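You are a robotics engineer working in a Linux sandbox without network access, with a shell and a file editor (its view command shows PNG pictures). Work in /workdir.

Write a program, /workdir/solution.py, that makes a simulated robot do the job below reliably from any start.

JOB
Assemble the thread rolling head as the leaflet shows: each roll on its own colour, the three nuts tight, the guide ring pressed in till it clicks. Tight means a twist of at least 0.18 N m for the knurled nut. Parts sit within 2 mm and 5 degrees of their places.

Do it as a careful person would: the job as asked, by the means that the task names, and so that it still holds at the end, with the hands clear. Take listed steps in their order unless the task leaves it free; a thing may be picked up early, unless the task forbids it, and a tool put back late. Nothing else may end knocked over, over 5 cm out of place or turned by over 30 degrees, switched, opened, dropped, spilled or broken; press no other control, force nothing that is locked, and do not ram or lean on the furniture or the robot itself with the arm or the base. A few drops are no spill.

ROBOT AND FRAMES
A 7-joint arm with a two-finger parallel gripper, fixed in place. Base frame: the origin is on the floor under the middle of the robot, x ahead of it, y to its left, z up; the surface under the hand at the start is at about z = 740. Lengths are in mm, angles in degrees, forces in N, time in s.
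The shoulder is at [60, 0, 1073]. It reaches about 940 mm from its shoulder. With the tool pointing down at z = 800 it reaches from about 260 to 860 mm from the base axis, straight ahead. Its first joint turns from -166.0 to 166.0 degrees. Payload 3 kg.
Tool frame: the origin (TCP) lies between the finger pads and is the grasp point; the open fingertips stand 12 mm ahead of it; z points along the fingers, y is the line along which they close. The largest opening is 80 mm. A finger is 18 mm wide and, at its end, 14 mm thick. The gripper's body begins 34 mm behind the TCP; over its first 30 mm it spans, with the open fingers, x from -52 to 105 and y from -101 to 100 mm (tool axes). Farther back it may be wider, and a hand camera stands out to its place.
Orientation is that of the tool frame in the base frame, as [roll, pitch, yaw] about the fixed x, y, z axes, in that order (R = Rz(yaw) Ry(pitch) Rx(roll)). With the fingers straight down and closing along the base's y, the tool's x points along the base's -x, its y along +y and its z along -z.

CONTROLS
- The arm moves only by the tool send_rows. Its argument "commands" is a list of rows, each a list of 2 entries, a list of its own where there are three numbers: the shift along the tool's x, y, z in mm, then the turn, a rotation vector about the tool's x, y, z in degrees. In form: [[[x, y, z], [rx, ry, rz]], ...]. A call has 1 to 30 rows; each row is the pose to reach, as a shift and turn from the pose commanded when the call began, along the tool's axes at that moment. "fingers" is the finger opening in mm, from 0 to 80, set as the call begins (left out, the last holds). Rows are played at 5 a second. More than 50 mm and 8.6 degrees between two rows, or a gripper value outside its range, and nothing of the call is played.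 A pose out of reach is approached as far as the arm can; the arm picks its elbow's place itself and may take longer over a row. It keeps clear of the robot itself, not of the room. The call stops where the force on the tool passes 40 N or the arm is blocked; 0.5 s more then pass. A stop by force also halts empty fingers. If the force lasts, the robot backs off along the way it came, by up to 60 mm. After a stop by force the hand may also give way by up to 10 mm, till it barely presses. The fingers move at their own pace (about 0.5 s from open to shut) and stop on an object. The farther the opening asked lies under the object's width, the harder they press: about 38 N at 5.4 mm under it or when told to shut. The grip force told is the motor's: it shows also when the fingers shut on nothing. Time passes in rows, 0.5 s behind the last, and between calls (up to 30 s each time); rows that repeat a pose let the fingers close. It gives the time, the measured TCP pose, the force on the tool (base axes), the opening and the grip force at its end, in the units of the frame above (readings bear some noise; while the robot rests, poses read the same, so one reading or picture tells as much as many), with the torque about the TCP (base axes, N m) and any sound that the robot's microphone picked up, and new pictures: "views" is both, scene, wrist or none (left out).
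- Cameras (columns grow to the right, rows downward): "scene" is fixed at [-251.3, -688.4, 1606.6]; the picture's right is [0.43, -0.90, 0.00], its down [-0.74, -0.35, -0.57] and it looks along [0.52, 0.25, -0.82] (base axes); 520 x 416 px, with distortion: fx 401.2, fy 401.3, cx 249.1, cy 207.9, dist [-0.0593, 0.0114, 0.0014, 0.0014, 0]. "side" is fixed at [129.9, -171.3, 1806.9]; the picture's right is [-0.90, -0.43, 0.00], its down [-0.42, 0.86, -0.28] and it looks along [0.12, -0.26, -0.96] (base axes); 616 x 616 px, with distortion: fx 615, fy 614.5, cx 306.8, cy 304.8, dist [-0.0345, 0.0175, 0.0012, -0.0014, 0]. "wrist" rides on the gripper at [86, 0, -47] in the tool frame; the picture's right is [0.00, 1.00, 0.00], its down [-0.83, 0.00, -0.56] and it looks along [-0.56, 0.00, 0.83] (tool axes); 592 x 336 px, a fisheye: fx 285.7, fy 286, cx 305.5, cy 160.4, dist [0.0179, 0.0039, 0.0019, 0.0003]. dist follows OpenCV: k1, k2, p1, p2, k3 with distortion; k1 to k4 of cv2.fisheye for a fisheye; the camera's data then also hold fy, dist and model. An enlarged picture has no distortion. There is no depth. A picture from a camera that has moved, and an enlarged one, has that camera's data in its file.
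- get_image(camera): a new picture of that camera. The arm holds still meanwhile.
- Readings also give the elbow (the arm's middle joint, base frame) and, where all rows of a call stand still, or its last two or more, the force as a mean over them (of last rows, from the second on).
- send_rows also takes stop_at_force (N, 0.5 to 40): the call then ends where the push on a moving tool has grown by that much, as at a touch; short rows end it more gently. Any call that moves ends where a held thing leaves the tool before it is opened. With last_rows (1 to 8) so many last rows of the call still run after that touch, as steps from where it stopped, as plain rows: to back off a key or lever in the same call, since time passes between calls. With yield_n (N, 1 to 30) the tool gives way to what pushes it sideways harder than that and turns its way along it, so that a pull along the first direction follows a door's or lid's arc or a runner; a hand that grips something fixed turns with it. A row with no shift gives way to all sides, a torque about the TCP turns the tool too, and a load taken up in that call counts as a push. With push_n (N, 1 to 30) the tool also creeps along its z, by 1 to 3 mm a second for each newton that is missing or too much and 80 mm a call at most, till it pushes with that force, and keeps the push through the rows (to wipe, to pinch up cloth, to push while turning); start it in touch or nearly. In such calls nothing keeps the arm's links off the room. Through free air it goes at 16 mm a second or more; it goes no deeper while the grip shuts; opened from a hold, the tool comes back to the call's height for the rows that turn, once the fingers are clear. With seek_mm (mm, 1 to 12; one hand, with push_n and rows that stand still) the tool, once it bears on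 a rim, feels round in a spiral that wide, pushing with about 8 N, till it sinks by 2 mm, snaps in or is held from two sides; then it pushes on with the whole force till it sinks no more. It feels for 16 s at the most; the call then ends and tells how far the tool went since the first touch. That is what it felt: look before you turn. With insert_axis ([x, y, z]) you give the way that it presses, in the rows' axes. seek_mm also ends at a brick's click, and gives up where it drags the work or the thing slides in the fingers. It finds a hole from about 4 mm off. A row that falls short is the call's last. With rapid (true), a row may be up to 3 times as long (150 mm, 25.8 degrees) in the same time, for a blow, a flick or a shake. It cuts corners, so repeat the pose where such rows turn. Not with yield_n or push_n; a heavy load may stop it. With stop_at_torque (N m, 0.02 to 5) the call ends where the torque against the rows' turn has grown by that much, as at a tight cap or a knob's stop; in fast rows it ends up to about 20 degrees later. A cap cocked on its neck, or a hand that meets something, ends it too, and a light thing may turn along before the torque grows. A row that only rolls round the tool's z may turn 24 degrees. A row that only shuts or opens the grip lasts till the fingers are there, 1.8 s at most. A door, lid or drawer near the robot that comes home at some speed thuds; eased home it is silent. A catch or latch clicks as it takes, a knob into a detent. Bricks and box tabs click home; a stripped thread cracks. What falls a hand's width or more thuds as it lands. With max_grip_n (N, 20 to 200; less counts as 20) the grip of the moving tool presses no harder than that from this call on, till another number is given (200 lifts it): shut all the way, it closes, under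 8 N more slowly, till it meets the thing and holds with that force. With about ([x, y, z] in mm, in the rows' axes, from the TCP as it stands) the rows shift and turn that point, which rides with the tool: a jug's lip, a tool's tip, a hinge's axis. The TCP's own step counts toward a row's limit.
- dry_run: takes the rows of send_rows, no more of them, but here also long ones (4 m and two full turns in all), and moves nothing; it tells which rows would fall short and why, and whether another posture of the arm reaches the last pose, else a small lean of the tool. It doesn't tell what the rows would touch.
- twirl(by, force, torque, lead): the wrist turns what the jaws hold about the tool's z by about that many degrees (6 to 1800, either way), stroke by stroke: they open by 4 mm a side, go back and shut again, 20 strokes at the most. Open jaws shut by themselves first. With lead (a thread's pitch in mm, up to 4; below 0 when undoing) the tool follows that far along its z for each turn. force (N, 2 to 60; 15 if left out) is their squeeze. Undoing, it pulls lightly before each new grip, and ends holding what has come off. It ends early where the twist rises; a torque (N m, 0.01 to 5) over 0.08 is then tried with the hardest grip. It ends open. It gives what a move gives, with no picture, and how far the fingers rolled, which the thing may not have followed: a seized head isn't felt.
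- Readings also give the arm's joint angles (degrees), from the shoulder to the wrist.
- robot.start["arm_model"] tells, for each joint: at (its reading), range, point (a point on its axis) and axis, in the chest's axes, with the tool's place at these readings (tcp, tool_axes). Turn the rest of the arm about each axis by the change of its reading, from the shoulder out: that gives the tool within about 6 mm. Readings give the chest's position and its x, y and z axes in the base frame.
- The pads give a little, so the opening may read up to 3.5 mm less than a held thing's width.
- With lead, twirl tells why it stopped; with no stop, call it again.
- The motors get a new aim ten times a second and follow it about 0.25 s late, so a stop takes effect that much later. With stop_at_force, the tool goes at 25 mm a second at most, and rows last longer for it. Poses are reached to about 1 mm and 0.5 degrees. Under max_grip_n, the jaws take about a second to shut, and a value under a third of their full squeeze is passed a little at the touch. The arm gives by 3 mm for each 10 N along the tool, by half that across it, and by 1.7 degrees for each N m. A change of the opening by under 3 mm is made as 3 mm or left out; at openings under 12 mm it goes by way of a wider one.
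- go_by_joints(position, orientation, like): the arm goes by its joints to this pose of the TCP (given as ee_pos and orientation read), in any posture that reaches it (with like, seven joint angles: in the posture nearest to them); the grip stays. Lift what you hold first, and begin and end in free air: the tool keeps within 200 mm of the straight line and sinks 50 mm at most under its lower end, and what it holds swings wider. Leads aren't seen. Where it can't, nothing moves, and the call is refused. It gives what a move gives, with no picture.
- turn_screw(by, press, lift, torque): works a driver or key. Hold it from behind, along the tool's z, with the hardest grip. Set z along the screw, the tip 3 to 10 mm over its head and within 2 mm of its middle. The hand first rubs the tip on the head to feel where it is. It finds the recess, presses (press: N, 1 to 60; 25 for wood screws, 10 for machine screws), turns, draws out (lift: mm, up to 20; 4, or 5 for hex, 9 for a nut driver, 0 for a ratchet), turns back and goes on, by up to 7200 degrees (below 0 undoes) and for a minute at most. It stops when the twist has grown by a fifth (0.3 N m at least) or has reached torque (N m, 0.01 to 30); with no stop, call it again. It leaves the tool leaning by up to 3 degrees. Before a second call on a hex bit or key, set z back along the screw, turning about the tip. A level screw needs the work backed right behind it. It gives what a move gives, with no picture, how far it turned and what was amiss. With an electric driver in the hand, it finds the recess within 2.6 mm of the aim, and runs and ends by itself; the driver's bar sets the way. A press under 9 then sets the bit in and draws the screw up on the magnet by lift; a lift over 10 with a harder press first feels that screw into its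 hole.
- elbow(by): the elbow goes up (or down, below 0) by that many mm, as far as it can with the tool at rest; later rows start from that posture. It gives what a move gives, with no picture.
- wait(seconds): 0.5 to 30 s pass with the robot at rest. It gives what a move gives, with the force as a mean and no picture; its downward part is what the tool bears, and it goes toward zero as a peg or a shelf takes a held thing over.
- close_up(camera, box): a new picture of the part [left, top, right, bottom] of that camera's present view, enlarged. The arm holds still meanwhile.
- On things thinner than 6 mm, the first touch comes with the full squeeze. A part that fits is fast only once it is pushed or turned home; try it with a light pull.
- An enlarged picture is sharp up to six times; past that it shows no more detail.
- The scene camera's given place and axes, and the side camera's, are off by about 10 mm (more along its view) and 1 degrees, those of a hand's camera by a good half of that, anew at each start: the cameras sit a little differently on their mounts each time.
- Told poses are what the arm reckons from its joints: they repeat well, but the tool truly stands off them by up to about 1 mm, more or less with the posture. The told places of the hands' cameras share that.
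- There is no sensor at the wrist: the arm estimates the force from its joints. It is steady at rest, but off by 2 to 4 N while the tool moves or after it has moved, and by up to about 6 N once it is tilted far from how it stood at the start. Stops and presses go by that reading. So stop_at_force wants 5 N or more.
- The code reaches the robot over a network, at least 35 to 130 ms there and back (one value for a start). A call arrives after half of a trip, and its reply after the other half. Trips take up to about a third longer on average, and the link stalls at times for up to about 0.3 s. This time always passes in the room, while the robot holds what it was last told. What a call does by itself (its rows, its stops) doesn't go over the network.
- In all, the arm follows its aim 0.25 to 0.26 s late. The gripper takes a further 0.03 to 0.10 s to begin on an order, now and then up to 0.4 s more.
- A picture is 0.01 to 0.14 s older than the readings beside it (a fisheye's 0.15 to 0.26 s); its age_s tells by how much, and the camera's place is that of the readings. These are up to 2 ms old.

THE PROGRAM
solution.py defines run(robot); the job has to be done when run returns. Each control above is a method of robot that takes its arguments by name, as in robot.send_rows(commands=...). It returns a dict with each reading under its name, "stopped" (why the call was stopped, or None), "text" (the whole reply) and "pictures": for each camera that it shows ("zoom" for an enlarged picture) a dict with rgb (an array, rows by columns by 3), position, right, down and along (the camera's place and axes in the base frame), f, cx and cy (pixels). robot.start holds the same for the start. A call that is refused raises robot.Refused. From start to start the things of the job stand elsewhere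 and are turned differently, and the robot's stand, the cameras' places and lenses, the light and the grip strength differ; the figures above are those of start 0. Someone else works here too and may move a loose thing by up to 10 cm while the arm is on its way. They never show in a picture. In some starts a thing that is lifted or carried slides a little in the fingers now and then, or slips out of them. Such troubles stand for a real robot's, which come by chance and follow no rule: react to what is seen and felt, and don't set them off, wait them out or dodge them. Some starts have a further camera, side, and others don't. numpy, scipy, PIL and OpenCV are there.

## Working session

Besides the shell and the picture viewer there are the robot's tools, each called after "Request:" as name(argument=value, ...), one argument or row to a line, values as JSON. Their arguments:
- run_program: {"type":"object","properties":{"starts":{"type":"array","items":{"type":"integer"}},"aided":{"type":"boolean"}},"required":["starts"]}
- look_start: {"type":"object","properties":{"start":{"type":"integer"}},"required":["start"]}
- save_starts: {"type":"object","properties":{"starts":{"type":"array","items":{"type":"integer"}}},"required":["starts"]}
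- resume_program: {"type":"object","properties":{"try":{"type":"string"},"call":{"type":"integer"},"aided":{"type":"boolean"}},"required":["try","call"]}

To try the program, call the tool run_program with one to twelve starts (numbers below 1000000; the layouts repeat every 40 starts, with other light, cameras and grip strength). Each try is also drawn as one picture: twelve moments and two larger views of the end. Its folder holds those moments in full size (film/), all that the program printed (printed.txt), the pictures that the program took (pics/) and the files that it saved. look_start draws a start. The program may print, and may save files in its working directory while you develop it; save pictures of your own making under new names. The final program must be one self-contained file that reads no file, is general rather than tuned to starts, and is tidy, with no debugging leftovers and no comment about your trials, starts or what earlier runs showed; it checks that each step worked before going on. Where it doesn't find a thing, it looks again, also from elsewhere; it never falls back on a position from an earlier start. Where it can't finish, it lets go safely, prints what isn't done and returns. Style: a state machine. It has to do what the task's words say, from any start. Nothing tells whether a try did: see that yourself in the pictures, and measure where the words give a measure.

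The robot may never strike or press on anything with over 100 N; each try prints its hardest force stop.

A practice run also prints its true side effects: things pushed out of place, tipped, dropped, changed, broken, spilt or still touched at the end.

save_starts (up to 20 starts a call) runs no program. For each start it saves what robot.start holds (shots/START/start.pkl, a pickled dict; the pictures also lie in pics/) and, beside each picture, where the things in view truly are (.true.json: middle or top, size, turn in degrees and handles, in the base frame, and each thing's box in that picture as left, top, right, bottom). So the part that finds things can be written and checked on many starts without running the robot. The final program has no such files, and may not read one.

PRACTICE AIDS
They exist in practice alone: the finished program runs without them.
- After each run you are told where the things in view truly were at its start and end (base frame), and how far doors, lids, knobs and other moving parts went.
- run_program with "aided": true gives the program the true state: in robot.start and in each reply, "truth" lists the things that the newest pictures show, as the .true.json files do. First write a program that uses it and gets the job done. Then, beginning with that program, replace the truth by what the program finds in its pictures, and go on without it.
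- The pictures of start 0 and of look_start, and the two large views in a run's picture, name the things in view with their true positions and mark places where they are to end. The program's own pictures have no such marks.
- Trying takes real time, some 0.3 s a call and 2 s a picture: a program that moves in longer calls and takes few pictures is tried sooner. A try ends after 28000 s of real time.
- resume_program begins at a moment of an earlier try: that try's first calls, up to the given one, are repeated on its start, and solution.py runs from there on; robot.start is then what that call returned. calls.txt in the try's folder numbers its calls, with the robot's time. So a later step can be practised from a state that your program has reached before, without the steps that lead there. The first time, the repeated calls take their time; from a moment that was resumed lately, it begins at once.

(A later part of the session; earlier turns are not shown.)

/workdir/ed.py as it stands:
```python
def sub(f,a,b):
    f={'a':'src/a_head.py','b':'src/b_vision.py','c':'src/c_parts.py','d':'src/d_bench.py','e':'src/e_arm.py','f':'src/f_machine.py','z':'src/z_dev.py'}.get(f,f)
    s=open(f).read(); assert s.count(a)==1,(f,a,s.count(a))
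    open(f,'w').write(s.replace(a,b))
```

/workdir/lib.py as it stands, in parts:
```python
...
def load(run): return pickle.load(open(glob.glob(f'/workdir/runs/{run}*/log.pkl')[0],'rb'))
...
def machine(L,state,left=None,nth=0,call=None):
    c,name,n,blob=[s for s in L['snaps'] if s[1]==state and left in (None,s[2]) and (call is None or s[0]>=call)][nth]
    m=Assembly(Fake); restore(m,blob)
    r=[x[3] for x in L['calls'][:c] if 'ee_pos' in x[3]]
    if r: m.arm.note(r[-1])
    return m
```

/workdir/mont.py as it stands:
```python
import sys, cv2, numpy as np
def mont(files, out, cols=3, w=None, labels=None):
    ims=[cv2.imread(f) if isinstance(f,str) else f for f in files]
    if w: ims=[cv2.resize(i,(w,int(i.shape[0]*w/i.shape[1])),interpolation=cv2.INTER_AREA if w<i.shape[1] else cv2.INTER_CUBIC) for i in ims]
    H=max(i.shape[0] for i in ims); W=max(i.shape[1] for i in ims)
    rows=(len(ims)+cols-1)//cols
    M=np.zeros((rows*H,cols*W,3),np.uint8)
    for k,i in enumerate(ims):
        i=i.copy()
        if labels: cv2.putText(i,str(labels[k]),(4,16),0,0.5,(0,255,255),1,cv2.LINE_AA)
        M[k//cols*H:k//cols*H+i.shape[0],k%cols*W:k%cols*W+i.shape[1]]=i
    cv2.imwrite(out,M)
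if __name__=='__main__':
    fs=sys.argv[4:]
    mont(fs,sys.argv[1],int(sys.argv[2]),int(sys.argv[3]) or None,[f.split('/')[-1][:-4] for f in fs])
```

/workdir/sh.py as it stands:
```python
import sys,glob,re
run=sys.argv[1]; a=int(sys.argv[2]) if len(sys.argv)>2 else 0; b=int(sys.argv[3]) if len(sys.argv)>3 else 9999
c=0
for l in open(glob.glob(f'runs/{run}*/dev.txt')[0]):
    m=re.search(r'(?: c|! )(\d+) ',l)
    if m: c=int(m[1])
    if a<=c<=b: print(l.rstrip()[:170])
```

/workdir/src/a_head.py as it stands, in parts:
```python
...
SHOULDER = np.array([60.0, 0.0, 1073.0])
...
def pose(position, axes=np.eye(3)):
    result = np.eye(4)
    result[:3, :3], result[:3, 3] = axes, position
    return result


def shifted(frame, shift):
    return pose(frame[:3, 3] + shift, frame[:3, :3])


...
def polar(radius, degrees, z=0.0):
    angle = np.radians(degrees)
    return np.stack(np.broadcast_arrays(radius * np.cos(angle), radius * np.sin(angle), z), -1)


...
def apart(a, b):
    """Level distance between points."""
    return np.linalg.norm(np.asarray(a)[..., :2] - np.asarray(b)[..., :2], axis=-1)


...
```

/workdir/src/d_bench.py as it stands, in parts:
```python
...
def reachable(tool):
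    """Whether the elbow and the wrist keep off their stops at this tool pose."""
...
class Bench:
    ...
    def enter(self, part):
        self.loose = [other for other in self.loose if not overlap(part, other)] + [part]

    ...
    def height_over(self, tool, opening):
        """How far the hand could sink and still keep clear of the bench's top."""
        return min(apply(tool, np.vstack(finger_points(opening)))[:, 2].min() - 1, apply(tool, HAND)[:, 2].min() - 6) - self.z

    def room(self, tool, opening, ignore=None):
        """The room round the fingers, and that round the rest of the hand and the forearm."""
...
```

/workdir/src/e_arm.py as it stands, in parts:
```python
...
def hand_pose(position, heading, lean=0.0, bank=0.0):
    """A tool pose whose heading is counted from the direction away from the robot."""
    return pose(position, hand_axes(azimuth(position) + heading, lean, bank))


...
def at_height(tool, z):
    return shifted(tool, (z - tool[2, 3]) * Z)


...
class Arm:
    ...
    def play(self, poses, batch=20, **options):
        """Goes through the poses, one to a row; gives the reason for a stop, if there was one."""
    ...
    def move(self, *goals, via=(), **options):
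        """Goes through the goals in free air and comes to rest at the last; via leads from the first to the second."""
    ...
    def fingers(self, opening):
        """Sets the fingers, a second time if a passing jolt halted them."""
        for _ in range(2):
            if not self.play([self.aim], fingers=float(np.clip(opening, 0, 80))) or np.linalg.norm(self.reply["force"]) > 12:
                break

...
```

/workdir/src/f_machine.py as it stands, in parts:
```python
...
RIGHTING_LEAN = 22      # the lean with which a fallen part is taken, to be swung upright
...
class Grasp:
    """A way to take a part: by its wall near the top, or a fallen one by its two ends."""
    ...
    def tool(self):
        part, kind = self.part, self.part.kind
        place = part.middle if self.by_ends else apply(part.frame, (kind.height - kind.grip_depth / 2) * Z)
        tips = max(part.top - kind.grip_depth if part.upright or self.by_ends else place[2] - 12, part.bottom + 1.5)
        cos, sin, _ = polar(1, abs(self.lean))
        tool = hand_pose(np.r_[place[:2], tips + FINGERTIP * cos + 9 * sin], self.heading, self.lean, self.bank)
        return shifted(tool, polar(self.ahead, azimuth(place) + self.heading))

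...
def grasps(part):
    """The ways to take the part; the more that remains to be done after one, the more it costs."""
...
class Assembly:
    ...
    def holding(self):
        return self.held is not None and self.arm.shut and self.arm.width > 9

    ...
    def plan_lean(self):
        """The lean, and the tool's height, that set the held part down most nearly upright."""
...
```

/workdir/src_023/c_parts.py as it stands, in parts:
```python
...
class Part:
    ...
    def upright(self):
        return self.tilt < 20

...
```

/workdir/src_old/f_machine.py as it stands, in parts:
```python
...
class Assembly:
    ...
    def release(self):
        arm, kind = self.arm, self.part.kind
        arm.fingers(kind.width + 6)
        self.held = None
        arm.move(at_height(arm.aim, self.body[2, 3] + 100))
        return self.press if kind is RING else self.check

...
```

```bash
cd /workdir && python3 sh.py 025_start134 238 330 | cut -c1-170 | head -40; echo ....; python3 sh.py 025_start126 190 345 | cut -c1-200 | head -90; grep -n -i "stopped" runs/025_start126/calls.txt | cut -c1-260 | grep -iv "touch\|grown\|twist\|torque" | head
```

```text
choose c241 t516 bronze bush
  near 0.81 [ 0.9 -0.2] 20 0 0 0
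  convey 279 279
  ! 248 carry [520.3, 290.1, 867.2] 29.3 None thud
  ! 249 carry [519.8, 290.0, 867.1] 29.3 None thud, thud, thud
DROP 12 bronze bush h113 [(394, 670, 11, 90)]
align: the bronze bush has slipped out
recover c251 t533 bronze bush
  check 0.10 [ 0.  -0.2 -1.3]
  check 0.13 [-1.  -0.6 15.2]
check: the bronze bush is not in its place
search c258 t543 bronze bush
  locate (0.25, [681.0, 185.0, 765.0], 90)
  locate (0.37, [625.0, 111.0, 822.0], 90)
  locate (0.64, [898.0, 8.0, 770.0], 90)
choose c289 t628 bronze bush
make_room c289 t628 bronze bush
make_room: there is no room to take the bronze bush
recover c289 t628 bronze bush
search c290 t641 bronze bush
  locate (0.33, [723.0, 115.0, 765.0], 90)
  locate (0.37, [667.0, 138.0, 822.0], 90)
  locate (0.64, [903.0, 7.0, 754.0], 111)
choose c320 t721 bronze bush
make_room c320 t721 bronze bush
make_room: there is no room to take the bronze bush
recover c320 t721 bronze bush
search c321 t724 bronze bush
  locate (0.27, [577.0, 103.0, 765.0], 90)
  locate (0.44, [625.0, 109.0, 822.0], 90)
  locate (0.63, [897.0, 8.0, 770.0], 90)
....
choose c192 t388 bronze bush
  near 0.74 [-0.4  0.2] 10 0 0 0
  convey 366 220
DROP 13 bronze bush h89 []
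align: the bronze bush has slipped out
recover c202 t405 bronze bush
  check 0.10 [-0.1  1.6 11.6]
  check 0.08 [ 0.9 -0.1 19.3]
check: the bronze bush is not in its place
search c208 t412 bronze bush
  locate (0.75, [623.0, -27.0, 753.0], 0)
choose c226 t458 bronze bush
  near 0.74 [-0.   0.1] 10 0 0 0
  convey 368 220
  ! 233 carry [643.8, -232.1, 880.4] 0.0 stopped in row 11: the held thing left the tool; the commanded pose is now the measured one None
carry: stopped in row 11: the held thing left the tool; the commanded pose is now the measured one
recover c233 t472 bronze bush
search c235 t474 bronze bush
  locate (0.73, [659.0, -153.0, 753.0], 0)
choose c246 t498 bronze bush
  near 0.74 [-0.   0.8] -10 0 0 0
  convey 239 158
  ! 252 carry [655.0, -171.7, 857.0] 0.0 stopped in row 5: the held thing left the tool; the commanded pose is now the measured one None
carry: stopped in row 5: the held thing left the tool; the commanded pose is now the measured one
recover c252 t509 bronze bush
search c254 t512 bronze bush
  locate (0.73, [647.0, -187.0, 753.0], 0)
choose c263 t527 bronze bush
  near 0.73 [-0.1 -0. ] 60 0 -6 0
  convey 199 135
  inhand 0.51 [-2.38  0.21 -0.02] [0. 0. 0.] w 21.0
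  inhand 0.63 [ 0.25  0.22 -1.51] [-0.  -0.6  0. ] w 21.0
  left 0.4 [1.0, 0.2, 1.7] short 0
  check 0.74 [ 0.  -0.7  0.3]
choose c276 t560 bronze bush
  near 0.76 [-0.2  0.3] 20 0 0 0
  convey 355 355
  inhand 0.69 [-0.29 -0.16 -0.  ] [0. 0. 0.] w 21.3
  inhand 0.69 [-0.38 -0.18 -0.03] [-0.  -0.2  0. ] w 21.3
  left 0.2 [-1.6, -1.9, -1.4] short 0
  check 0.74 [ 0.   0.1 -0.1]
choose c288 t583 red thread roll
  near 0.85 [-0.1  0.3] 20 -10 0 0
relay c293 t591 red thread roll
  set down 10 [ 340. -390.  765.] 40
  convey 229 229
  near 0.85 [-0.3  0.2] 20 0 0 0
  convey 237 237
  inhand 0.71 [-0.04 -0.15  0.  ] [0. 0. 0.] w 44.4
  inhand 0.72 [-0.03 -0.16 -0.08] [-0.  -0.1 -0. ] w 44.4
  left -0.0 [0.8, -0.1, -1.8] short 0
  check 0.80 [0.1 0.2 0.4]
choose c309 t623 blue thread roll
  near 0.81 [-0.7  0.1] 160 0 0 0
  convey 114 114
  inhand 0.70 [-0.25 -0.16  0.  ] [0. 0. 0.] w 44.7
  inhand 0.71 [-0.82 -0.13  0.2 ] [-0.  -0.3 -0. ] w 44.7
  left 0.1 [0.3, -1.3, 2.3] short 0
  check 0.70 [-0.  -0.6  1.2]
choose c323 t656 yellow thread roll
  near 0.85 [ 0.1 -0.5] 20 -20 0 0
relay c328 t665 yellow thread roll
  set down 20 [520. 170. 766.] -40
  convey 309 309
  near 0.84 [ 0.9 -1. ] 20 0 0 0
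  convey 330 330
  ! 339 carry [518.4, -9.9, 883.6] 0.0 stopped in row 10: the held thing left the tool; the commanded pose is now the measured one None
carry: stopped in row 10: the held thing left the tool; the commanded pose is now the measured one
recover c339 t689 yellow thread roll
search c341 t692 yellow thread roll
  locate (0.85, [521.0, 55.0, 753.0], 0)
```

```bash
cd /workdir && grep -n "!" runs/025_start126/dev.txt | cut -c1-230; tail -12 runs/025_start126/printed.txt | cut -c1-200; cat src/z_dev.py
```

```text
42:  ! 151 relay [640.2, 70.0, 800.0] 0.0 stopped in row 18: the held thing left the tool; the commanded pose is now the measured one None
53:  ! 177 insert [515.8, -161.8, 836.5] 13.2 stopped in row 2: it sank and bears again, or is held from two sides; the commanded pose is now the measured one None
77:  ! 233 carry [643.8, -232.1, 880.4] 0.0 stopped in row 11: the held thing left the tool; the commanded pose is now the measured one None
85:  ! 252 carry [655.0, -171.7, 857.0] 0.0 stopped in row 5: the held thing left the tool; the commanded pose is now the measured one None
129:  ! 339 carry [518.4, -9.9, 883.6] 0.0 stopped in row 10: the held thing left the tool; the commanded pose is now the measured one None
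190:  ! 495 insert [500.5, -190.3, 856.3] 47.1 stopped in row 1: the force on the tool passed its limit at 40 N (the readings are from after the stop); the commanded pose is now the measured one None
262:  ! 733 insert [500.2, -190.5, 868.7] 34.5 stopped in row 2: it sank and bears again, or is held from two sides; the commanded pose is now the measured one None
268:  ! 742 press [500.3, -190.7, 876.2] 16.2 None snap
END steps left 0
import pickle, traceback, base64, zlib, sys, time


class Logged:
    def __init__(self, robot):
        self.robot, self.start, self.Refused = robot, robot.start, robot.Refused
        self.calls = []
        self.state = ''

    def __getattr__(self, name):
        def call(**kw):
            r = getattr(self.robot, name)(**kw)
            self.calls.append((self.state, name, kw, {k: v for k, v in r.items() if k != 'pictures'}))
            if r.get('stopped') and 'stop_at_force' not in kw and 'stop_at_torque' not in kw or 'heard' in r['text']:
                print('  !', len(self.calls), self.state, r.get('ee_pos'), r.get('grip_width'), r.get('stopped'), r.get('heard'))
            return r
        return call


DEV_TEXT = 330
STOP_AT = None
RESUME = None


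def snapshot(m):
    def enc(o):
        if isinstance(o, Part): return ('Part', o.kind.name, o.frame, o.sureness, o.checked)
        if isinstance(o, Step): return ('Step', o.kind.name, o.seat, o.mouth)
        if isinstance(o, Grasp): return ('Grasp', enc(o.part), o.heading, o.lean, o.bank, o.cost, o.by_ends, o.ahead)
        if isinstance(o, list): return [enc(x) for x in o]
        return o
    d = {k: enc(v) for k, v in m.__dict__.items() if k not in ('robot', 'arm', 'bench', 'overviews') and not callable(v)}
    b = m.bench and {k: enc(v) for k, v in m.bench.__dict__.items() if k not in ('grid', 'clutter_gap', 'clutter')}
    return zlib.compress(pickle.dumps((d, b, m.arm.mount, (m.arm.shut, m.arm.clicked))))


def restore(m, blob):
    K = {k.name: k for k in KINDS}
    def dec(o):
        if isinstance(o, tuple) and isinstance(o[0], str) and o[0] == 'Part': return Part(K[o[1]], *o[2:])
        if isinstance(o, tuple) and isinstance(o[0], str) and o[0] == 'Step': return Step(K[o[1]], o[2], o[3])
        if isinstance(o, tuple) and isinstance(o[0], str) and o[0] == 'Grasp': return Grasp(dec(o[1]), *o[2:])
        if isinstance(o, list): return [dec(x) for x in o]
        return o
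    d, b, m.arm.mount, (m.arm.shut, m.arm.clicked) = pickle.loads(zlib.decompress(blob))
    m.__dict__.update({k: dec(v) for k, v in d.items()})
    if b:
        m.bench = Bench(m.body)
        m.bench.__dict__.update({k: dec(v) for k, v in b.items()})
        m.bench.map_clutter()
        for p in m.bench.loose:
            if m.part is not None and p.kind is m.part.kind and np.allclose(p.frame, m.part.frame): m.part = p


def report(self, edges, kind, frame, found, match):
    t = self.arm.tool
    d = t[:3, :3].T @ (found[:3, 3] - frame[:3, 3])
    w = t[:3, :3].T @ Rotation.from_matrix(found[:3, :3] @ frame[:3, :3].T).as_rotvec(degrees=True)
    print(f'  inhand {match:.2f}', d.round(2), w.round(1), 'w', self.arm.width)


Assembly.report = report


def run(robot):
    log = Logged(robot)
    views, snaps = [], []
    if RESUME:
        log.start = dict(robot.get_image(camera='wrist'))
        log.start.update({k: v for k, v in robot.wait(seconds=0.5).items() if k != 'pictures'})
    m = Assembly(log)
    look = m.arm.look
    def logged_look(*a, **k):
        v = look(*a, **k)
        views.append(dict(call=len(log.calls), state=log.state, png=cv2.imencode('.png', v.rgb.astype(np.uint8))[1], f=v.focal, c=v.centre,
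                          position=v.position, axes=v.axes, tool=m.arm.tool, width=m.arm.width, held=m.held,
                          kind=m.part and m.part.kind.name, frame=m.part and m.part.frame, seat=m.steps[0].seat if m.steps else None))
        return v
    m.arm.look = logged_look
    first = 'find_head'
    if RESUME:
        first, blob = RESUME
        restore(m, base64.b85decode(blob))
    out = open('dev.txt', 'w'); real = sys.stdout; sys.stdout = out
    names = [n for n in STATES if hasattr(Assembly, n)]
    def wrapped(name):
        f = getattr(Assembly, name)
        def g():
            log.state = name
            snaps.append((len(log.calls), name, len(m.steps), snapshot(m)))
            if name in LOUD: print(f'{name} c{len(log.calls)} t{m.arm.reply["time_s"]:.0f}', m.steps[0].kind.name if m.steps else '', flush=True)
            if STOP_AT and STOP_AT(name, m): raise SystemExit
            return f(m)
        g.__name__ = name
        return g
    for n in names: setattr(m, n, wrapped(n))
    if RESUME: m.find_head = getattr(m, first)
    try:
        m.run()
    except SystemExit:
        pass
    except Exception:
        traceback.print_exc(file=sys.stdout, limit=-3)
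    print('END', 'steps left', len(m.steps))
    sys.stdout = real; out.close()
    print(open('dev.txt').read().split('\n')[-2])
    pickle.dump(dict(calls=log.calls, views=views, snaps=snaps, truth=robot.start.get('truth'), drops=globals().get('_rng', {}).get('log')), open('log.pkl', 'wb'))


STATES = 'find_head calibrate survey choose search make_room approach grip relay carry align insert withdraw tighten press check resume_nut finish recover give_up'.split()
LOUD = ('make_room', 'survey', 'choose', 'relay', 'search', 'recover', 'finish')
```

```bash
cd /workdir && python3 sh.py 025_start126 480 502 | cut -c1-200; python3 - <<'E'
from lib import *
L=load('025_start126')
for i in range(488,499):
    s,n,kw,r=L['calls'][i]
    print(i+1,s,n,{k:v for k,v in kw.items() if k!='commands'},len(kw.get('commands',[])),r.get('ee_pos'),r.get('force'),r.get('grip_width'),r.get('finger_force'),r.get('stopped'))
E
```

```text
choose c485 t1007 head plate
  near 0.76 [-0.2  0.4] 20 0 0 0
  convey 238 238
  inhand 0.66 [ 0.37 -0.27  0.  ] [ 0.   0.  -0.1] w 38.4
  inhand 0.66 [ 0.14 -0.26  0.14] [ 0.  -0.1 -0.2] w 38.4
  left 0.1 [0.1, -0.3, 0.6] short 0
  ! 495 insert [500.5, -190.3, 856.3] 47.1 stopped in row 1: the force on the tool passed its limit at 40 N (the readings are from after the stop); the commanded pose is 
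  check 0.67 [-0.  -0.2 -0.3]
choose c498 t1027 knurled nut
  near 0.73 [0.1 0.2] 120 0 0 0
  convey 97 97
  inhand 0.57 [-0.47 -0.3   0.  ] [0. 0. 0.] w 24.9
  inhand 0.60 [ 0.71 -0.3  -0.58] [-0.   0.2 -0. ] w 24.9
  left -0.4 [-0.4, -2.9, 0.0] short 0
  stroke 235 7.08 [0.02, -0.06, 0.0] [-0.9, 0.8, 0.8] 24.6 None
  stroke 235 6.27 [-0.01, -0.03, 0.09] [-1.6, 1.6, -2.9] 24.9 None
  stroke 235 5.45 [0.17, -0.27, -0.06] [-2.6, -0.4, -0.1] 24.9 None
  stroke 235 4.64 [0.05, -0.01, 0.05] [-0.9, 0.1, -1.7] 25.2 None
  stroke 235 3.82 [-0.15, -0.17, -0.09] [-2.1, 2.5, -1.2] 24.9 None
  stroke 235 3.0 [0.09, -0.05, 0.05] [-1.2, 0.4, -2.5] 24.6 None
  stroke 235 2.19 [-0.08, -0.26, -0.01] [-3.5, 1.9, -0.5] 24.6 None
  stroke 235 1.37 [0.06, -0.13, -0.17] [-2.7, 0.8, 1.7] 24.6 None
  stroke 235 0.56 [-0.2, 0.15, 0.05] [1.8, 4.4, -3.1] 24.9 None
  stroke 76 0.29 [0.05, -0.12, -0.1] [0.7, -1.7, -3.0] 24.6 stopped in row 11: the torque grew by the amount asked; the commanded pose is now the meas
  stroke 60 0.08 [0.06, 0.08, 0.24] [1.6, 0.4, -2.8] 24.9 None
  stroke 0 0.08 [-0.04, -0.21, 0.03] [0.1, 0.2, -4.5] 24.9 stopped in row 2: the torque grew by the amount asked; the commanded pose is now the measu
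  stroke 60 -0.13 [-0.03, -0.05, 0.25] [-2.0, -0.6, -3.0] 24.6 None
  check 0.47 [ 0.  -0.  -0.5]
489 grip send_rows {'stop_at_force': 10} 6 [584.6, -412.4, 761.1] [0.6, -1.3, -0.9] 55.2 0.1 None
490 grip send_rows {'fingers': 0.0} 1 [584.4, -412.3, 761.1] [0.5, -0.9, -1.1] 38.4 30.6 None
491 carry send_rows {} 15 [500.3, -190.7, 901.0] [-0.1, -4.6, -4.9] 38.4 31.2 None
492 align close_up {'camera': 'wrist', 'box': [140, 6, 470, 336]} 0 None None None None None
493 align send_rows {} 3 [500.2, -190.6, 879.4] [0.2, -1.6, -4.5] 38.4 31.2 None
494 insert send_rows {'stop_at_force': 8} 12 [500.9, -190.5, 858.2] [0.1, -0.3, 0.6] 38.4 31.0 None
495 insert send_rows {'fingers': 42.8} 1 [500.5, -190.3, 856.3] [0.9, -1.6, -1.8] 47.1 0.1 stopped in row 1: the force on the tool passed its limit at 40 N (the readings are from after the stop); the commanded pose is now the measured one
496 insert send_rows {'fingers': 42.8} 1 [500.6, -190.3, 856.1] [0.7, -1.6, -2.0] 43.2 0.0 None
497 withdraw send_rows {} 3 [500.6, -190.1, 910.5] [-0.3, -0.9, -3.4] 43.2 0.1 None
498 check close_up {'camera': 'wrist', 'box': [174, 56, 434, 316]} 0 None None None None None
499 approach send_rows {'fingers': 42.0} 20 [493.5, -331.4, 921.5] [1.3, -1.1, -1.9] 43.2 0.0 None
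```

```bash
cd /workdir && python3 sh.py 025_start130 592 900 | grep -v "stroke\|inhand" | cut -c1-160 | head -70; grep -c make_room runs/025_*/dev.txt
```

```text
choose c592 t1227 knurled nut
  near 0.68 [0.1 0.1] 20 0 0 0
  convey 422 310
  ! 600 carry [547.2, -362.8, 852.3] 32.8 None thud
DROP 3 knurled nut h113 [(38, 281, 748, 180)]
align: the knurled nut has slipped out
recover c603 t1248 knurled nut
  check 0.06 [-0.  -0.9 13.2]
  check 0.09 [-0.1 -0.  -3.3]
check: the knurled nut is not in its place
search c609 t1256 knurled nut
  locate (0.22, [812.0, -327.0, 759.0], 71)
  locate (0.66, [455.0, -451.0, 749.0], 180)
choose c637 t1322 knurled nut
  near 0.69 [-0.  -0.1] 20 0 0 0
  convey 478 352
  left 0.2 [-1.9, 1.1, 3.3] short 0
  check 0.54 [ 0.2 -0.   0.2]
choose c709 t1455 knurled nut
  near 0.71 [ 0.3 -0.4] 10 22 0 180
relay c715 t1467 knurled nut
  set down 53 [ 470. -449.  759.] 40
  convey 16 16
search c720 t1479 knurled nut
  locate (0.69, [485.0, -453.0, 749.0], 0)
choose c727 t1496 knurled nut
  near 0.69 [-0.  -0.3] 20 0 0 0
  convey 460 311
  left 0.0 [0.1, 0.2, 0.0] short 0
  check 0.55 [ 0.3 -0.  -0.4]
choose c799 t1628 guide ring
  near 0.75 [ 0.  -0.2] 20 0 0 0
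  convey 340 340
  left 0.3 [-1.0, 0.5, -0.2] short 0
  press -0.0 [-4.8, 2.6, 13.5] False
  press -0.0 [-5.7, 3.1, 16.0] False
  press -0.0 [-7.2, 3.6, 20.5] False
  press -0.1 [-8.1, 3.9, 22.7] False
  ! 818 press [550.4, -189.3, 876.1] 16.4 None snap
  press -0.9 [-8.9, 4.8, 25.4] True
  check 0.63 [-0.   0.2  0.8]
finish c821 t1663
The head is assembled.
END steps left 0
runs/025_start121/dev.txt:2
runs/025_start124/dev.txt:0
runs/025_start126/dev.txt:0
runs/025_start128/dev.txt:22
runs/025_start130/dev.txt:0
runs/025_start132/dev.txt:0
runs/025_start134/dev.txt:20
runs/025_start137/dev.txt:2
```

```bash
cd /workdir && for s in 121 137; do grep -B6 -A14 -m1 make_room runs/025_start$s/dev.txt | cut -c1-150; echo ...; done
```

```text
relay c173 t371 roll spindle
  set down 0 [433. 596. 755.] -40
  convey 113 113
search c177 t380 roll spindle
  locate (0.54, [436.0, 597.0, 747.0], 90)
choose c184 t396 roll spindle
make_room c184 t396 roll spindle
make_room: there is no room to take the roll spindle
recover c184 t396 roll spindle
search c185 t403 roll spindle
  locate (0.55, [436.0, 596.0, 747.0], 90)
choose c197 t432 roll spindle
  near 0.66 [0.4 0.1] 50 0 0 90
relay c203 t445 roll spindle
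  set down 70 [ 73. 556. 780.] 40
  convey 369 369
search c208 t456 roll spindle
  locate (0.53, [90.0, 535.0, 747.0], 90)
choose c216 t474 roll spindle
  near 0.62 [-0.  -0.1] 44 22 0 90
relay c222 t486 roll spindle
...
relay c567 t1197 spacer sleeve
  set down 0 [ 491. -477.  755.] 0
  convey 126 126
search c573 t1213 spacer sleeve
  locate (0.65, [488.0, -474.0, 748.0], 90)
choose c580 t1227 spacer sleeve
make_room c580 t1227 spacer sleeve
make_room: there is no room to take the spacer sleeve
recover c580 t1227 spacer sleeve
search c581 t1234 spacer sleeve
  locate (0.64, [488.0, -474.0, 748.0], 90)
choose c590 t1252 spacer sleeve
  near 0.72 [0.6 0.7] -66 22 0 90
relay c595 t1261 spacer sleeve
  set down 58 [ 611. -217.  765.] 40
  convey 278 278
search c600 t1275 spacer sleeve
  locate (0.77, [605.0, -220.0, 754.0], 0)
choose c608 t1292 spacer sleeve
  near 0.81 [-0.6 -0.3] 20 0 0 0
  convey 334 334
...
```

```bash
cd /workdir && for s in 121 128 134 124; do echo "== $s"; grep -v "stroke\|inhand\|check\|convey\|press\|left" runs/025_start$s/dev.txt | cut -c1-110 | awk '/bronze bush/{exit} {print}' | sed -n 4,70p; done
```

```text
== 121
choose c22 t37 roll spindle
  near 0.48 [ 1.6 -0.1] 50 0 0 0
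DROP 17 roll spindle h112 [(25, 138, 747, 90)]
align: the roll spindle has slipped out
recover c32 t58 roll spindle
search c38 t66 roll spindle
  locate (0.18, [494.0, 507.0, 761.0], 50)
  locate (0.54, [492.0, 527.0, 747.0], 90)
choose c63 t129 roll spindle
  near 0.54 [ 1.1 -0.2] 20 10 0 0
relay c69 t143 roll spindle
  set down 10 [433. 596. 782.] 0
  near 0.51 [0.3 0.3] 20 0 0 0
choose c85 t172 roll spindle
  near 0.54 [0.6 0.2] 20 0 0 0
DROP 16 roll spindle h112 [(33, 124, 747, 90)]
align: the roll spindle has slipped out
recover c95 t191 roll spindle
search c101 t198 roll spindle
  locate (0.66, [458.0, 520.0, 747.0], 90)
choose c119 t244 roll spindle
  near 0.68 [-0.3 -0.2] -89 16 0 90
relay c124 t257 roll spindle
  set down 70 [ 73. 556. 779.] 40
search c130 t274 roll spindle
  locate (0.56, [77.0, 551.0, 764.0], 0)
choose c138 t291 roll spindle
  near 0.47 [ 0.1 -0. ] 20 0 0 0
choose c152 t318 roll spindle
  near 0.05 [ 7.3 -7.2] 154 0 0 90
approach: the roll spindle is not where it was
recover c155 t328 roll spindle
search c156 t330 roll spindle
  locate (0.64, [545.0, 575.0, 747.0], 90)
choose c167 t358 roll spindle
  near 0.57 [ 0.  -0.6] 6 10 0 90
relay c173 t371 roll spindle
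  set down 0 [433. 596. 755.] -40
search c177 t380 roll spindle
  locate (0.54, [436.0, 597.0, 747.0], 90)
choose c184 t396 roll spindle
make_room c184 t396 roll spindle
make_room: there is no room to take the roll spindle
recover c184 t396 roll spindle
search c185 t403 roll spindle
  locate (0.55, [436.0, 596.0, 747.0], 90)
choose c197 t432 roll spindle
  near 0.66 [0.4 0.1] 50 0 0 90
relay c203 t445 roll spindle
  set down 70 [ 73. 556. 780.] 40
search c208 t456 roll spindle
  locate (0.53, [90.0, 535.0, 747.0], 90)
choose c216 t474 roll spindle
  near 0.62 [-0.  -0.1] 44 22 0 90
relay c222 t486 roll spindle
  set down 68 [ 73. 556. 778.] 40
search c227 t498 roll spindle
  locate (0.55, [78.0, 549.0, 764.0], 0)
choose c235 t516 roll spindle
  near 0.51 [0.2 0.2] 20 0 0 0
DROP 15 roll spindle h112 []
align: the roll spindle has slipped out
recover c246 t536 roll spindle
search c252 t543 roll spindle
  locate (0.25, [377.0, 125.0, 747.0], 90)
  locate (0.22, [393.0, 442.0, 760.0], 90)
  locate (0.34, [455.0, 401.0, 838.0], 47)
== 128
choose c20 t36 roll spindle
  near 0.56 [-0.4  0.8] 50 0 0 0
DROP 17 roll spindle h90 [(24, 112, 747, 90)]
align: the roll spindle has slipped out
recover c30 t57 roll spindle
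search c36 t65 roll spindle
  locate (0.66, [590.0, 465.0, 748.0], 90)
choose c55 t112 roll spindle
  near 0.70 [-0.5  0.5] -70 0 0 0
choose c68 t134 roll spindle
  near 0.61 [-0.5  0.3] 20 0 0 0
  ! 77 carry [705.6, 292.9, 920.5] 21.3 None thud
DROP 16 roll spindle h150 [(112, 254, 747, 90)]
align: the roll spindle has slipped out
recover c80 t157 roll spindle
search c86 t165 roll spindle
  locate (0.18, [519.0, 118.0, 748.0], 90)
  locate (0.63, [798.0, 170.0, 748.0], 90)
choose c113 t231 roll spindle
  near 0.73 [-0.6  0.4] 73 -25 0 90
relay c120 t252 roll spindle
  set down 0 [450. 481. 760.] 0
search c125 t264 roll spindle
  locate (0.53, [450.0, 480.0, 747.0], 90)
choose c132 t278 roll spindle
make_room c132 t278 roll spindle
make_room: there is no room to take the roll spindle
recover c132 t278 roll spindle
search c133 t286 roll spindle
  locate (0.59, [450.0, 479.0, 748.0], 90)
choose c145 t314 roll spindle
  near 0.68 [-0.9  0.3] -48 0 0 90
relay c151 t326 roll spindle
  set down 70 [630. 101. 782.] -40
search c156 t337 roll spindle
  locate (0.57, [607.0, 118.0, 747.0], 89)
choose c164 t355 roll spindle
make_room c164 t355 roll spindle
make_room: there is no room to take the roll spindle
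recover c164 t355 roll spindle
search c165 t360 roll spindle
  locate (0.6, [607.0, 117.0, 747.0], 90)
choose c174 t378 roll spindle
  near 0.71 [0.4 0.4] 81 10 0 90
relay c181 t394 roll spindle
  set down 70 [270. 541. 781.] 40
search c186 t406 roll spindle
  locate (0.58, [270.0, 539.0, 765.0], 0)
choose c194 t423 roll spindle
  near 0.60 [-0.3 -0.1] 20 0 0 0
choose c208 t451 roll spindle
make_room c208 t451 roll spindle
make_room: there is no room to take the roll spindle
recover c208 t451 roll spindle
search c209 t456 roll spindle
  locate (0.23, [574.0, 271.0, 748.0], 90)
  locate (0.18, [520.0, 116.0, 748.0], 90)
  locate (0.58, [607.0, 117.0, 748.0], 90)
choose c244 t537 roll spindle
  near 0.68 [0.1 0.2] -46 22 0 90
relay c249 t546 roll spindle
  set down 68 [630. 121. 779.] -40
search c254 t558 roll spindle
  locate (0.58, [620.0, 126.0, 765.0], 0)
choose c262 t575 roll spindle
  near 0.59 [ 0.  -0.3] 20 0 0 0
DROP 15 roll spindle h113 []
== 134
choose c22 t39 roll spindle
  near 0.68 [1.2 0.1] 20 0 0 0
DROP 17 roll spindle h131 [(42, 225, 747, 90)]
align: the roll spindle has slipped out
recover c32 t59 roll spindle
search c38 t66 roll spindle
  locate (0.19, [393.0, 216.0, 761.0], 50)
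  locate (0.66, [580.0, 326.0, 748.0], 90)
choose c63 t132 roll spindle
  near 0.61 [ 1.3 -0.8] 160 -25 0 0
relay c70 t151 roll spindle
  set down 25 [650. 371. 783.] 0
  near 0.66 [ 0.1 -0.3] 20 0 0 0
choose c88 t188 roll spindle
  near 0.68 [ 1.  -0.2] 20 0 0 0
choose c102 t214 roll spindle
  near 0.70 [ 0.2 -0.6] -34 0 0 90
relay c107 t223 roll spindle
  set down 70 [550. 311. 779.] 40
search c112 t236 roll spindle
  locate (0.63, [549.0, 299.0, 748.0], 90)
choose c120 t253 roll spindle
  near 0.74 [ 0.3 -0.8] 45 22 0 90
relay c126 t266 roll spindle
  set down 68 [550. 311. 778.] 40
search c131 t278 roll spindle
  locate (0.65, [548.0, 302.0, 764.0], 0)
choose c139 t296 roll spindle
  near 0.66 [-0.1  0.1] 20 0 0 0
  ! 147 carry [617.1, 207.2, 920.8] 21.3 None thud
DROP 15 roll spindle h141 [(17, 193, 747, 90)]
align: the roll spindle has slipped out
recover c150 t317 roll spindle
search c156 t326 roll spindle
  locate (0.21, [393.0, 221.0, 761.0], 50)
  locate (0.66, [569.0, 287.0, 748.0], 90)
choose c181 t390 roll spindle
  near 0.64 [-0.  -0.2] 126 22 0 90
relay c188 t407 roll spindle
  set down 68 [550. 311. 778.] 40
search c193 t420 roll spindle
  locate (0.64, [547.0, 302.0, 764.0], 0)
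choose c201 t438 roll spindle
  near 0.66 [-0.1  0.1] 20 0 0 0
== 124
choose c21 t36 roll spindle
  near 0.55 [-0.3  0.4] 10 0 0 0
choose c34 t62 roll spindle
  near 0.51 [-1.2 -0.1] 20 0 0 0
DROP 16 roll spindle h94 [(29, 281, 747, 90)]
align: the roll spindle has slipped out
recover c44 t79 roll spindle
search c50 t86 roll spindle
  locate (0.22, [610.0, 140.0, 774.0], 50)
  locate (0.28, [601.0, 264.0, 831.0], 50)
  locate (0.59, [349.0, 392.0, 747.0], 90)
choose c76 t166 roll spindle
  near 0.52 [-0.7  0.2] 20 0 0 0
choose c90 t194 roll spindle
  near 0.60 [0.7 0.2] 102 0 0 90
relay c96 t205 roll spindle
  set down 70 [374. 374. 780.] 0
search c101 t218 roll spindle
  locate (0.13, [350.0, 371.0, 756.0], 96)
  locate (0.54, [431.0, 317.0, 747.0], 90)
choose c117 t255 roll spindle
  near 0.65 [ 0.7 -0.4] -5 0 0 90
relay c123 t267 roll spindle
  set down 70 [374. 374. 781.] 0
search c128 t278 roll spindle
  locate (0.55, [389.0, 346.0, 748.0], 90)
choose c135 t295 roll spindle
  near 0.60 [-0.4 -0.8] 12 10 0 90
relay c141 t306 roll spindle
  set down 70 [394. 334. 780.] 40
search c146 t318 roll spindle
  locate (0.54, [394.0, 333.0, 764.0], 0)
choose c154 t336 roll spindle
  near 0.50 [-1.  -0.5] 20 0 0 0
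```

```bash
cd /workdir && cat ed.py res.py && cp -r src src_025 && python3 - <<'E'
from ed import sub
sub('c','''    @property
    def fallen_tilts(self):''','''    @property
    def steady_tilt(self):
        """The tilt from which it surely rocks back to rest."""
        return min(22, np.degrees(np.arctan2((self.collar or self.radius) - self.chamfer, self.height / 2)))

    @property
    def fallen_tilts(self):''')
sub('f','''        if part and part.sureness > least_match:
            self.bench.enter(part)''','''        if part and part.sureness > least_match:
            self.bench.enter(replace(part, frame=shifted(part.frame, max(self.bench.z - part.bottom, 0) * Z)))''')
sub('f','''        """The lean, and the tool's height, that set the held part down most nearly upright."""''',
'''        """The lean and the tool's height that set the held part down most nearly upright, and its tilt at rest."""''')
sub('f','''            rank = drop > 3.5 or abs(part.tilt - rest) > 22, rest, round(abs(part.tilt - rest))
            options.append((rank, lean, drop - part.bottom))''','''            rank = drop > 3.5 or abs(part.tilt - rest) > part.kind.steady_tilt, rest, round(abs(part.tilt - rest))
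            options.append((rank, lean, drop - part.bottom, rest))''')
sub('f','''        lean, height = self.plan_lean()''','''        lean, height, tilt = self.plan_lean()''')
sub('f','''                again = Grasp(Part(self.part.kind, pose(spot)), heading).tool''',
'''                again = Grasp(Part(self.part.kind, pose(spot)), heading, RIGHTING_LEAN if tilt else 0).tool''')
sub('f','''        self.placed, self.held = self.holding() and arm.tool[2, 3] - stop < 1.6, None
        arm.fingers(kind.width + 4)''','''        self.placed, self.held = self.holding() and arm.tool[2, 3] - stop < 1.6, None
        arm.release(kind.width + 4)''')
sub('f','''        self.held = None
        arm.fingers(self.opening)
        arm.move(shifted(arm.aim, 45 * Z))''','''        self.held = None
        arm.release(self.opening)
        arm.move(shifted(arm.aim, 45 * Z))''')
sub('e','''    def grips(self, width):''','''    def release(self, opening):
        """Takes the push off the held part, then opens the fingers."""
        if self.tool[2, 3] > self.aim[2, 3] + 0.5:
            self.play([at_height(self.aim, self.tool[2, 3])])
        self.fingers(opening)

    def grips(self, width):''')
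E
python3 - <<'E'
from lib import *
import glob
# how large is the preload at release in past runs?
for run in ('025_start126','025_start130','023_start90'):
    L=load(run); out=[]
    C=L['calls']
    for i,(s,n,kw,r) in enumerate(C):
        if s=='insert' and 'fingers' in kw and 'fingers' not in C[i-1][2]:
            out.append(round(r['ee_pos'][2]-C[i-1][3]['ee_pos'][2],1))
    print(run,out)
E
```

```text
def sub(f,a,b):
    f={'a':'src/a_head.py','b':'src/b_vision.py','c':'src/c_parts.py','d':'src/d_bench.py','e':'src/e_arm.py','f':'src/f_machine.py','z':'src/z_dev.py'}.get(f,f)
    s=open(f).read(); assert s.count(a)==1,(f,a,s.count(a))
    open(f,'w').write(s.replace(a,b))
"""res.py RUN state steps_left [nth] [extra...]: builds solution.py to resume there; prints the call number"""
import sys,pickle,glob,base64,build
run,state,left=sys.argv[1:4]; rest=sys.argv[4:]
nth=int(rest.pop(0)) if rest and rest[0].lstrip('-').isdigit() else 0
f=glob.glob(f'/workdir/runs/{run}*/log.pkl')[0]
L=pickle.load(open(f,'rb'))
c,name,n,blob=[s for s in L['snaps'] if s[1]==state and s[2]==int(left)][nth]
src=build.src+'\n\n'+open('src/z_dev.py').read()+f'\nRESUME = ({name!r}, {base64.b85encode(blob)!r})\n'
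for e in rest: src+='\n\n'+open(f'src/{e}.py').read()
open('solution.py','w').write(src)
print(f.split('/')[-2],'call',c+L.get('base',0))
025_start126 [0.1, -2.2, 0.0, -1.1, 0.0, 0.0, -1.5, 0.1, 0.1, 0.0, 0.0, 0.0, -1.9, 0.0, 0.0, 0.0, -0.1]
025_start130 [0.0, 0.0, 0.0, -1.0, -0.8, -1.0, 0.1, -2.2, 0.0, -0.8, -1.0, -1.1, 0.1, -1.0, -1.8, 0.0, 0.0]
023_start90 [0.0, -1.2, -0.1, -1.5, -2.0, -1.3, 0.0, 0.1, 0.0, 0.0, -1.0, -0.9, -1.4, 0.0, -0.1, 0.0, -0.9]
```

```bash
cd /workdir && cat src/x_one.py && python3 res.py 025_start124 choose 15 0 x_one
```

```text
_first = {}
STOP_AT = lambda name, m: len(m.steps) < _first.setdefault('n', len(m.steps))
025_start124 call 90
```

Request:
resume_program(
  try="025_start124",
  call=90,
)

```text
start 124: the program ran to its end; ended at 574 s after 190 calls; force stops 0; side effects: none; picture: runs/026_start124/film.png
truly, at the start (base frame, mm): roll spindle middle [375.0, 380.0, 763.0], turned -99.0 degrees; bronze bush middle [260.0, 416.0, 753.0], turned 176.0 degrees; red thread roll middle [383.0, 216.0, 753.0], turned -178.0 degrees; spacer sleeve middle [608.0, 30.0, 753.0], turned 163.0 degrees; roll spindle middle [239.0, 520.0, 763.0], turned 67.0 degrees; bronze bush middle [339.0, 520.0, 753.0], turned 58.0 degrees; yellow thread roll middle [459.0, 308.0, 753.0], turned 167.0 degrees; spacer sleeve middle [798.0, 218.0, 753.0], turned -74.0 degrees; roll spindle middle [722.0, 120.0, 763.0], turned -53.0 degrees; bronze bush middle [530.0, 374.0, 753.0], turned -69.0 degrees; blue thread roll middle [319.0, 342.0, 753.0], turned -122.0 degrees; spacer sleeve middle [798.0, 276.0, 753.0], turned -151.0 degrees; head plate middle [930.0, 153.0, 748.0], turned -114.0 degrees; knurled nut middle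 [591.0, 106.0, 748.0], turned -69.0 degrees; knurled nut middle [798.0, 73.0, 748.0], turned -81.0 degrees; knurled nut middle [737.0, 194.0, 748.0], turned 29.0 degrees
truly, at the end (base frame, mm): roll spindle middle [586.0, 287.0, 820.0], turned 84.0 degrees; bronze bush middle [260.0, 416.0, 753.0], turned 176.0 degrees; red thread roll middle [383.0, 216.0, 753.0], turned -178.0 degrees; spacer sleeve middle [608.0, 30.0, 753.0], turned 163.0 degrees; roll spindle middle [626.0, 246.0, 819.0], turned 22.0 degrees; bronze bush middle [339.0, 520.0, 753.0], turned 58.0 degrees; yellow thread roll middle [459.0, 308.0, 753.0], turned 167.0 degrees; spacer sleeve middle [798.0, 218.0, 753.0], turned -74.0 degrees; roll spindle middle [571.0, 231.0, 819.0], turned -29.0 degrees; bronze bush middle [530.0, 374.0, 753.0], turned -69.0 degrees; blue thread roll middle [319.0, 342.0, 753.0], turned -122.0 degrees; spacer sleeve middle [798.0, 276.0, 753.0], turned -151.0 degrees; head plate middle [930.0, 153.0, 748.0], turned -114.0 degrees; knurled nut middle [591.0, 106.0, 748.0], turned -69.0 degrees; knurled nut middle [798.0, 73.0, 748.0], turned -81.0 degrees; knurled nut middle [737.0, 194.0, 748.0], turned 29.0 degrees
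END steps left 14
```

```bash
cd /workdir && cut -c1-150 runs/026_start124/dev.txt
```

```text
choose c0 t195 roll spindle
  near 0.58 [0.4 0.3] 102 0 0 90
relay c6 t206 roll spindle
  set down 0 [354. 394. 754.] 0
  convey 12 12
search c11 t219 roll spindle
  locate (0.53, [364.0, 406.0, 747.0], 90)
choose c18 t233 roll spindle
  near 0.57 [-0.2 -0.3] 0 0 0 90
relay c24 t245 roll spindle
  set down 0 [354. 394. 754.] 0
  convey 2 2
search c29 t253 roll spindle
  locate (0.46, [367.0, 402.0, 747.0], 86)
choose c36 t268 roll spindle
  near 0.50 [-0.9  0.1] -2 0 0 94
relay c42 t279 roll spindle
  set down 4 [354. 394. 754.] 0
  convey 6 6
search c46 t286 roll spindle
  locate (0.52, [365.0, 405.0, 747.0], 90)
choose c53 t301 roll spindle
  near 0.60 [-0.4 -0.4] 0 0 0 90
relay c59 t312 roll spindle
  set down 0 [354. 394. 754.] 0
  convey 2 2
search c63 t320 roll spindle
  locate (0.55, [367.0, 403.0, 748.0], 90)
choose c70 t334 roll spindle
  near 0.59 [-0.3 -0.4] 0 0 0 90
relay c76 t346 roll spindle
  set down 0 [354. 394. 754.] 0
  convey 5 5
search c80 t354 roll spindle
  locate (0.53, [360.0, 408.0, 748.0], 90)
choose c87 t368 roll spindle
  near 0.56 [-0.4 -0.6] 0 0 0 90
relay c93 t379 roll spindle
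  set down 0 [354. 394. 754.] 0
  convey 3 3
search c97 t388 roll spindle
  locate (0.53, [364.0, 404.0, 748.0], 90)
choose c104 t402 roll spindle
  near 0.57 [-0.4 -0.7] 0 0 0 90
relay c110 t413 roll spindle
  set down 0 [354. 394. 754.] 0
  convey 2 2
search c114 t421 roll spindle
  locate (0.52, [363.0, 406.0, 747.0], 90)
choose c121 t436 roll spindle
  near 0.03 [-1.  -5.8] 0 0 0 90
approach: the roll spindle is not where it was
recover c124 t442 roll spindle
search c125 t444 roll spindle
  locate (0.55, [388.0, 321.0, 747.0], 90)
choose c134 t465 roll spindle
  near 0.57 [ 0.1 -0.2] 49 0 0 90
relay c140 t478 roll spindle
  set down 0 [394. 334. 754.] 0
  convey 28 28
search c144 t488 roll spindle
  locate (0.51, [408.0, 340.0, 747.0], 90)
choose c151 t502 roll spindle
  near 0.60 [-0.4 -0.5] 1 10 0 90
relay c160 t520 roll spindle
  set down 70 [394. 334. 781.] 40
  convey 6 6
search c166 t533 roll spindle
  locate (0.5, [393.0, 333.0, 764.0], 0)
choose c174 t550 roll spindle
  near 0.49 [-0.4  0. ] 20 0 0 0
  convey 198 198
  inhand 0.36 [-0.07 -0.11  0.  ] [0. 0. 0.] w 13.2
  inhand 0.37 [ 0.26 -0.09 -0.3 ] [ 0.   0.6 -0. ] w 13.2
  left -0.0 [-0.7, -0.5, 0.6] short 0
  check 0.75 [-0.   0.  -0.1]
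choose c188 t574 bronze bush
END steps left 14
```

```bash
cd /workdir && python3 - <<'E'
from lib import *
L=load('026_start124'); m=machine(L,'approach',15,1)
print(m.part.middle, apart(m.part.middle,SHOULDER))
for g in grasps(m.part):
    if g.bank==0 and g.lean in (22,16,10,0) and not g.by_ends and g.cost<45:
        o=g.span+9
        print(round(g.heading),g.lean,round(g.cost),[bool(reachable(shifted(g.tool,r*Z))) for r in (0,100,170)],round(m.bench.height_over(g.tool,o),1),np.round(m.bench.room(g.tool,o,m.part),1))
for r in range(420,800,20):
    print(r,[[l for l in (0,10,16,22,26,32) if all(reachable(hand_pose(SHOULDER*[1,1,0]+polar(r,0,756+z),h,l)) for z in (0,100,170))][-1:] for h in (0,40,90,140,180)])
E
```

```text
[364.3  405.85 747.43] 507.2602798083227
0 22 0 [True, True, True] 0.5 [25.9 -1.8]
-12 22 24 [True, True, True] 0.5 [23.2 -1.3]
12 22 24 [True, True, True] 0.5 [24.7 -1.3]
180 22 0 [True, True, True] 0.5 [56.2 -1. ]
168 22 24 [True, True, True] 0.5 [48.7 -1. ]
0 16 27 [True, True, True] 0.5 [28.2  3.2]
180 16 27 [True, True, True] 0.5 [57.7  2.9]
0 10 29 [True, True, True] 0.5 [30.1 10.7]
180 10 29 [True, True, True] 0.5 [58.7 13.9]
0 0 32 [True, True, True] 0.5 [32.5 22.3]
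180 0 32 [True, True, True] 0.5 [60.  25.6]
420 [[16], [22], [32], [32], [32]]
440 [[16], [22], [32], [32], [32]]
460 [[16], [26], [32], [32], [32]]
480 [[16], [26], [32], [32], [32]]
500 [[22], [26], [32], [32], [32]]
520 [[22], [32], [32], [32], [32]]
540 [[22], [32], [32], [32], [32]]
560 [[26], [32], [32], [32], [32]]
580 [[26], [32], [32], [32], [32]]
600 [[26], [32], [32], [32], [32]]
620 [[26], [32], [32], [32], [32]]
640 [[32], [32], [32], [32], [32]]
660 [[32], [32], [32], [32], [32]]
680 [[32], [32], [32], [32], [26]]
700 [[32], [32], [32], [26], [22]]
720 [[32], [32], [32], [22], [16]]
740 [[32], [32], [32], [16], [10]]
760 [[32], [32], [32], [10], [0]]
780 [[32], [32], [26], [0], [0]]
```

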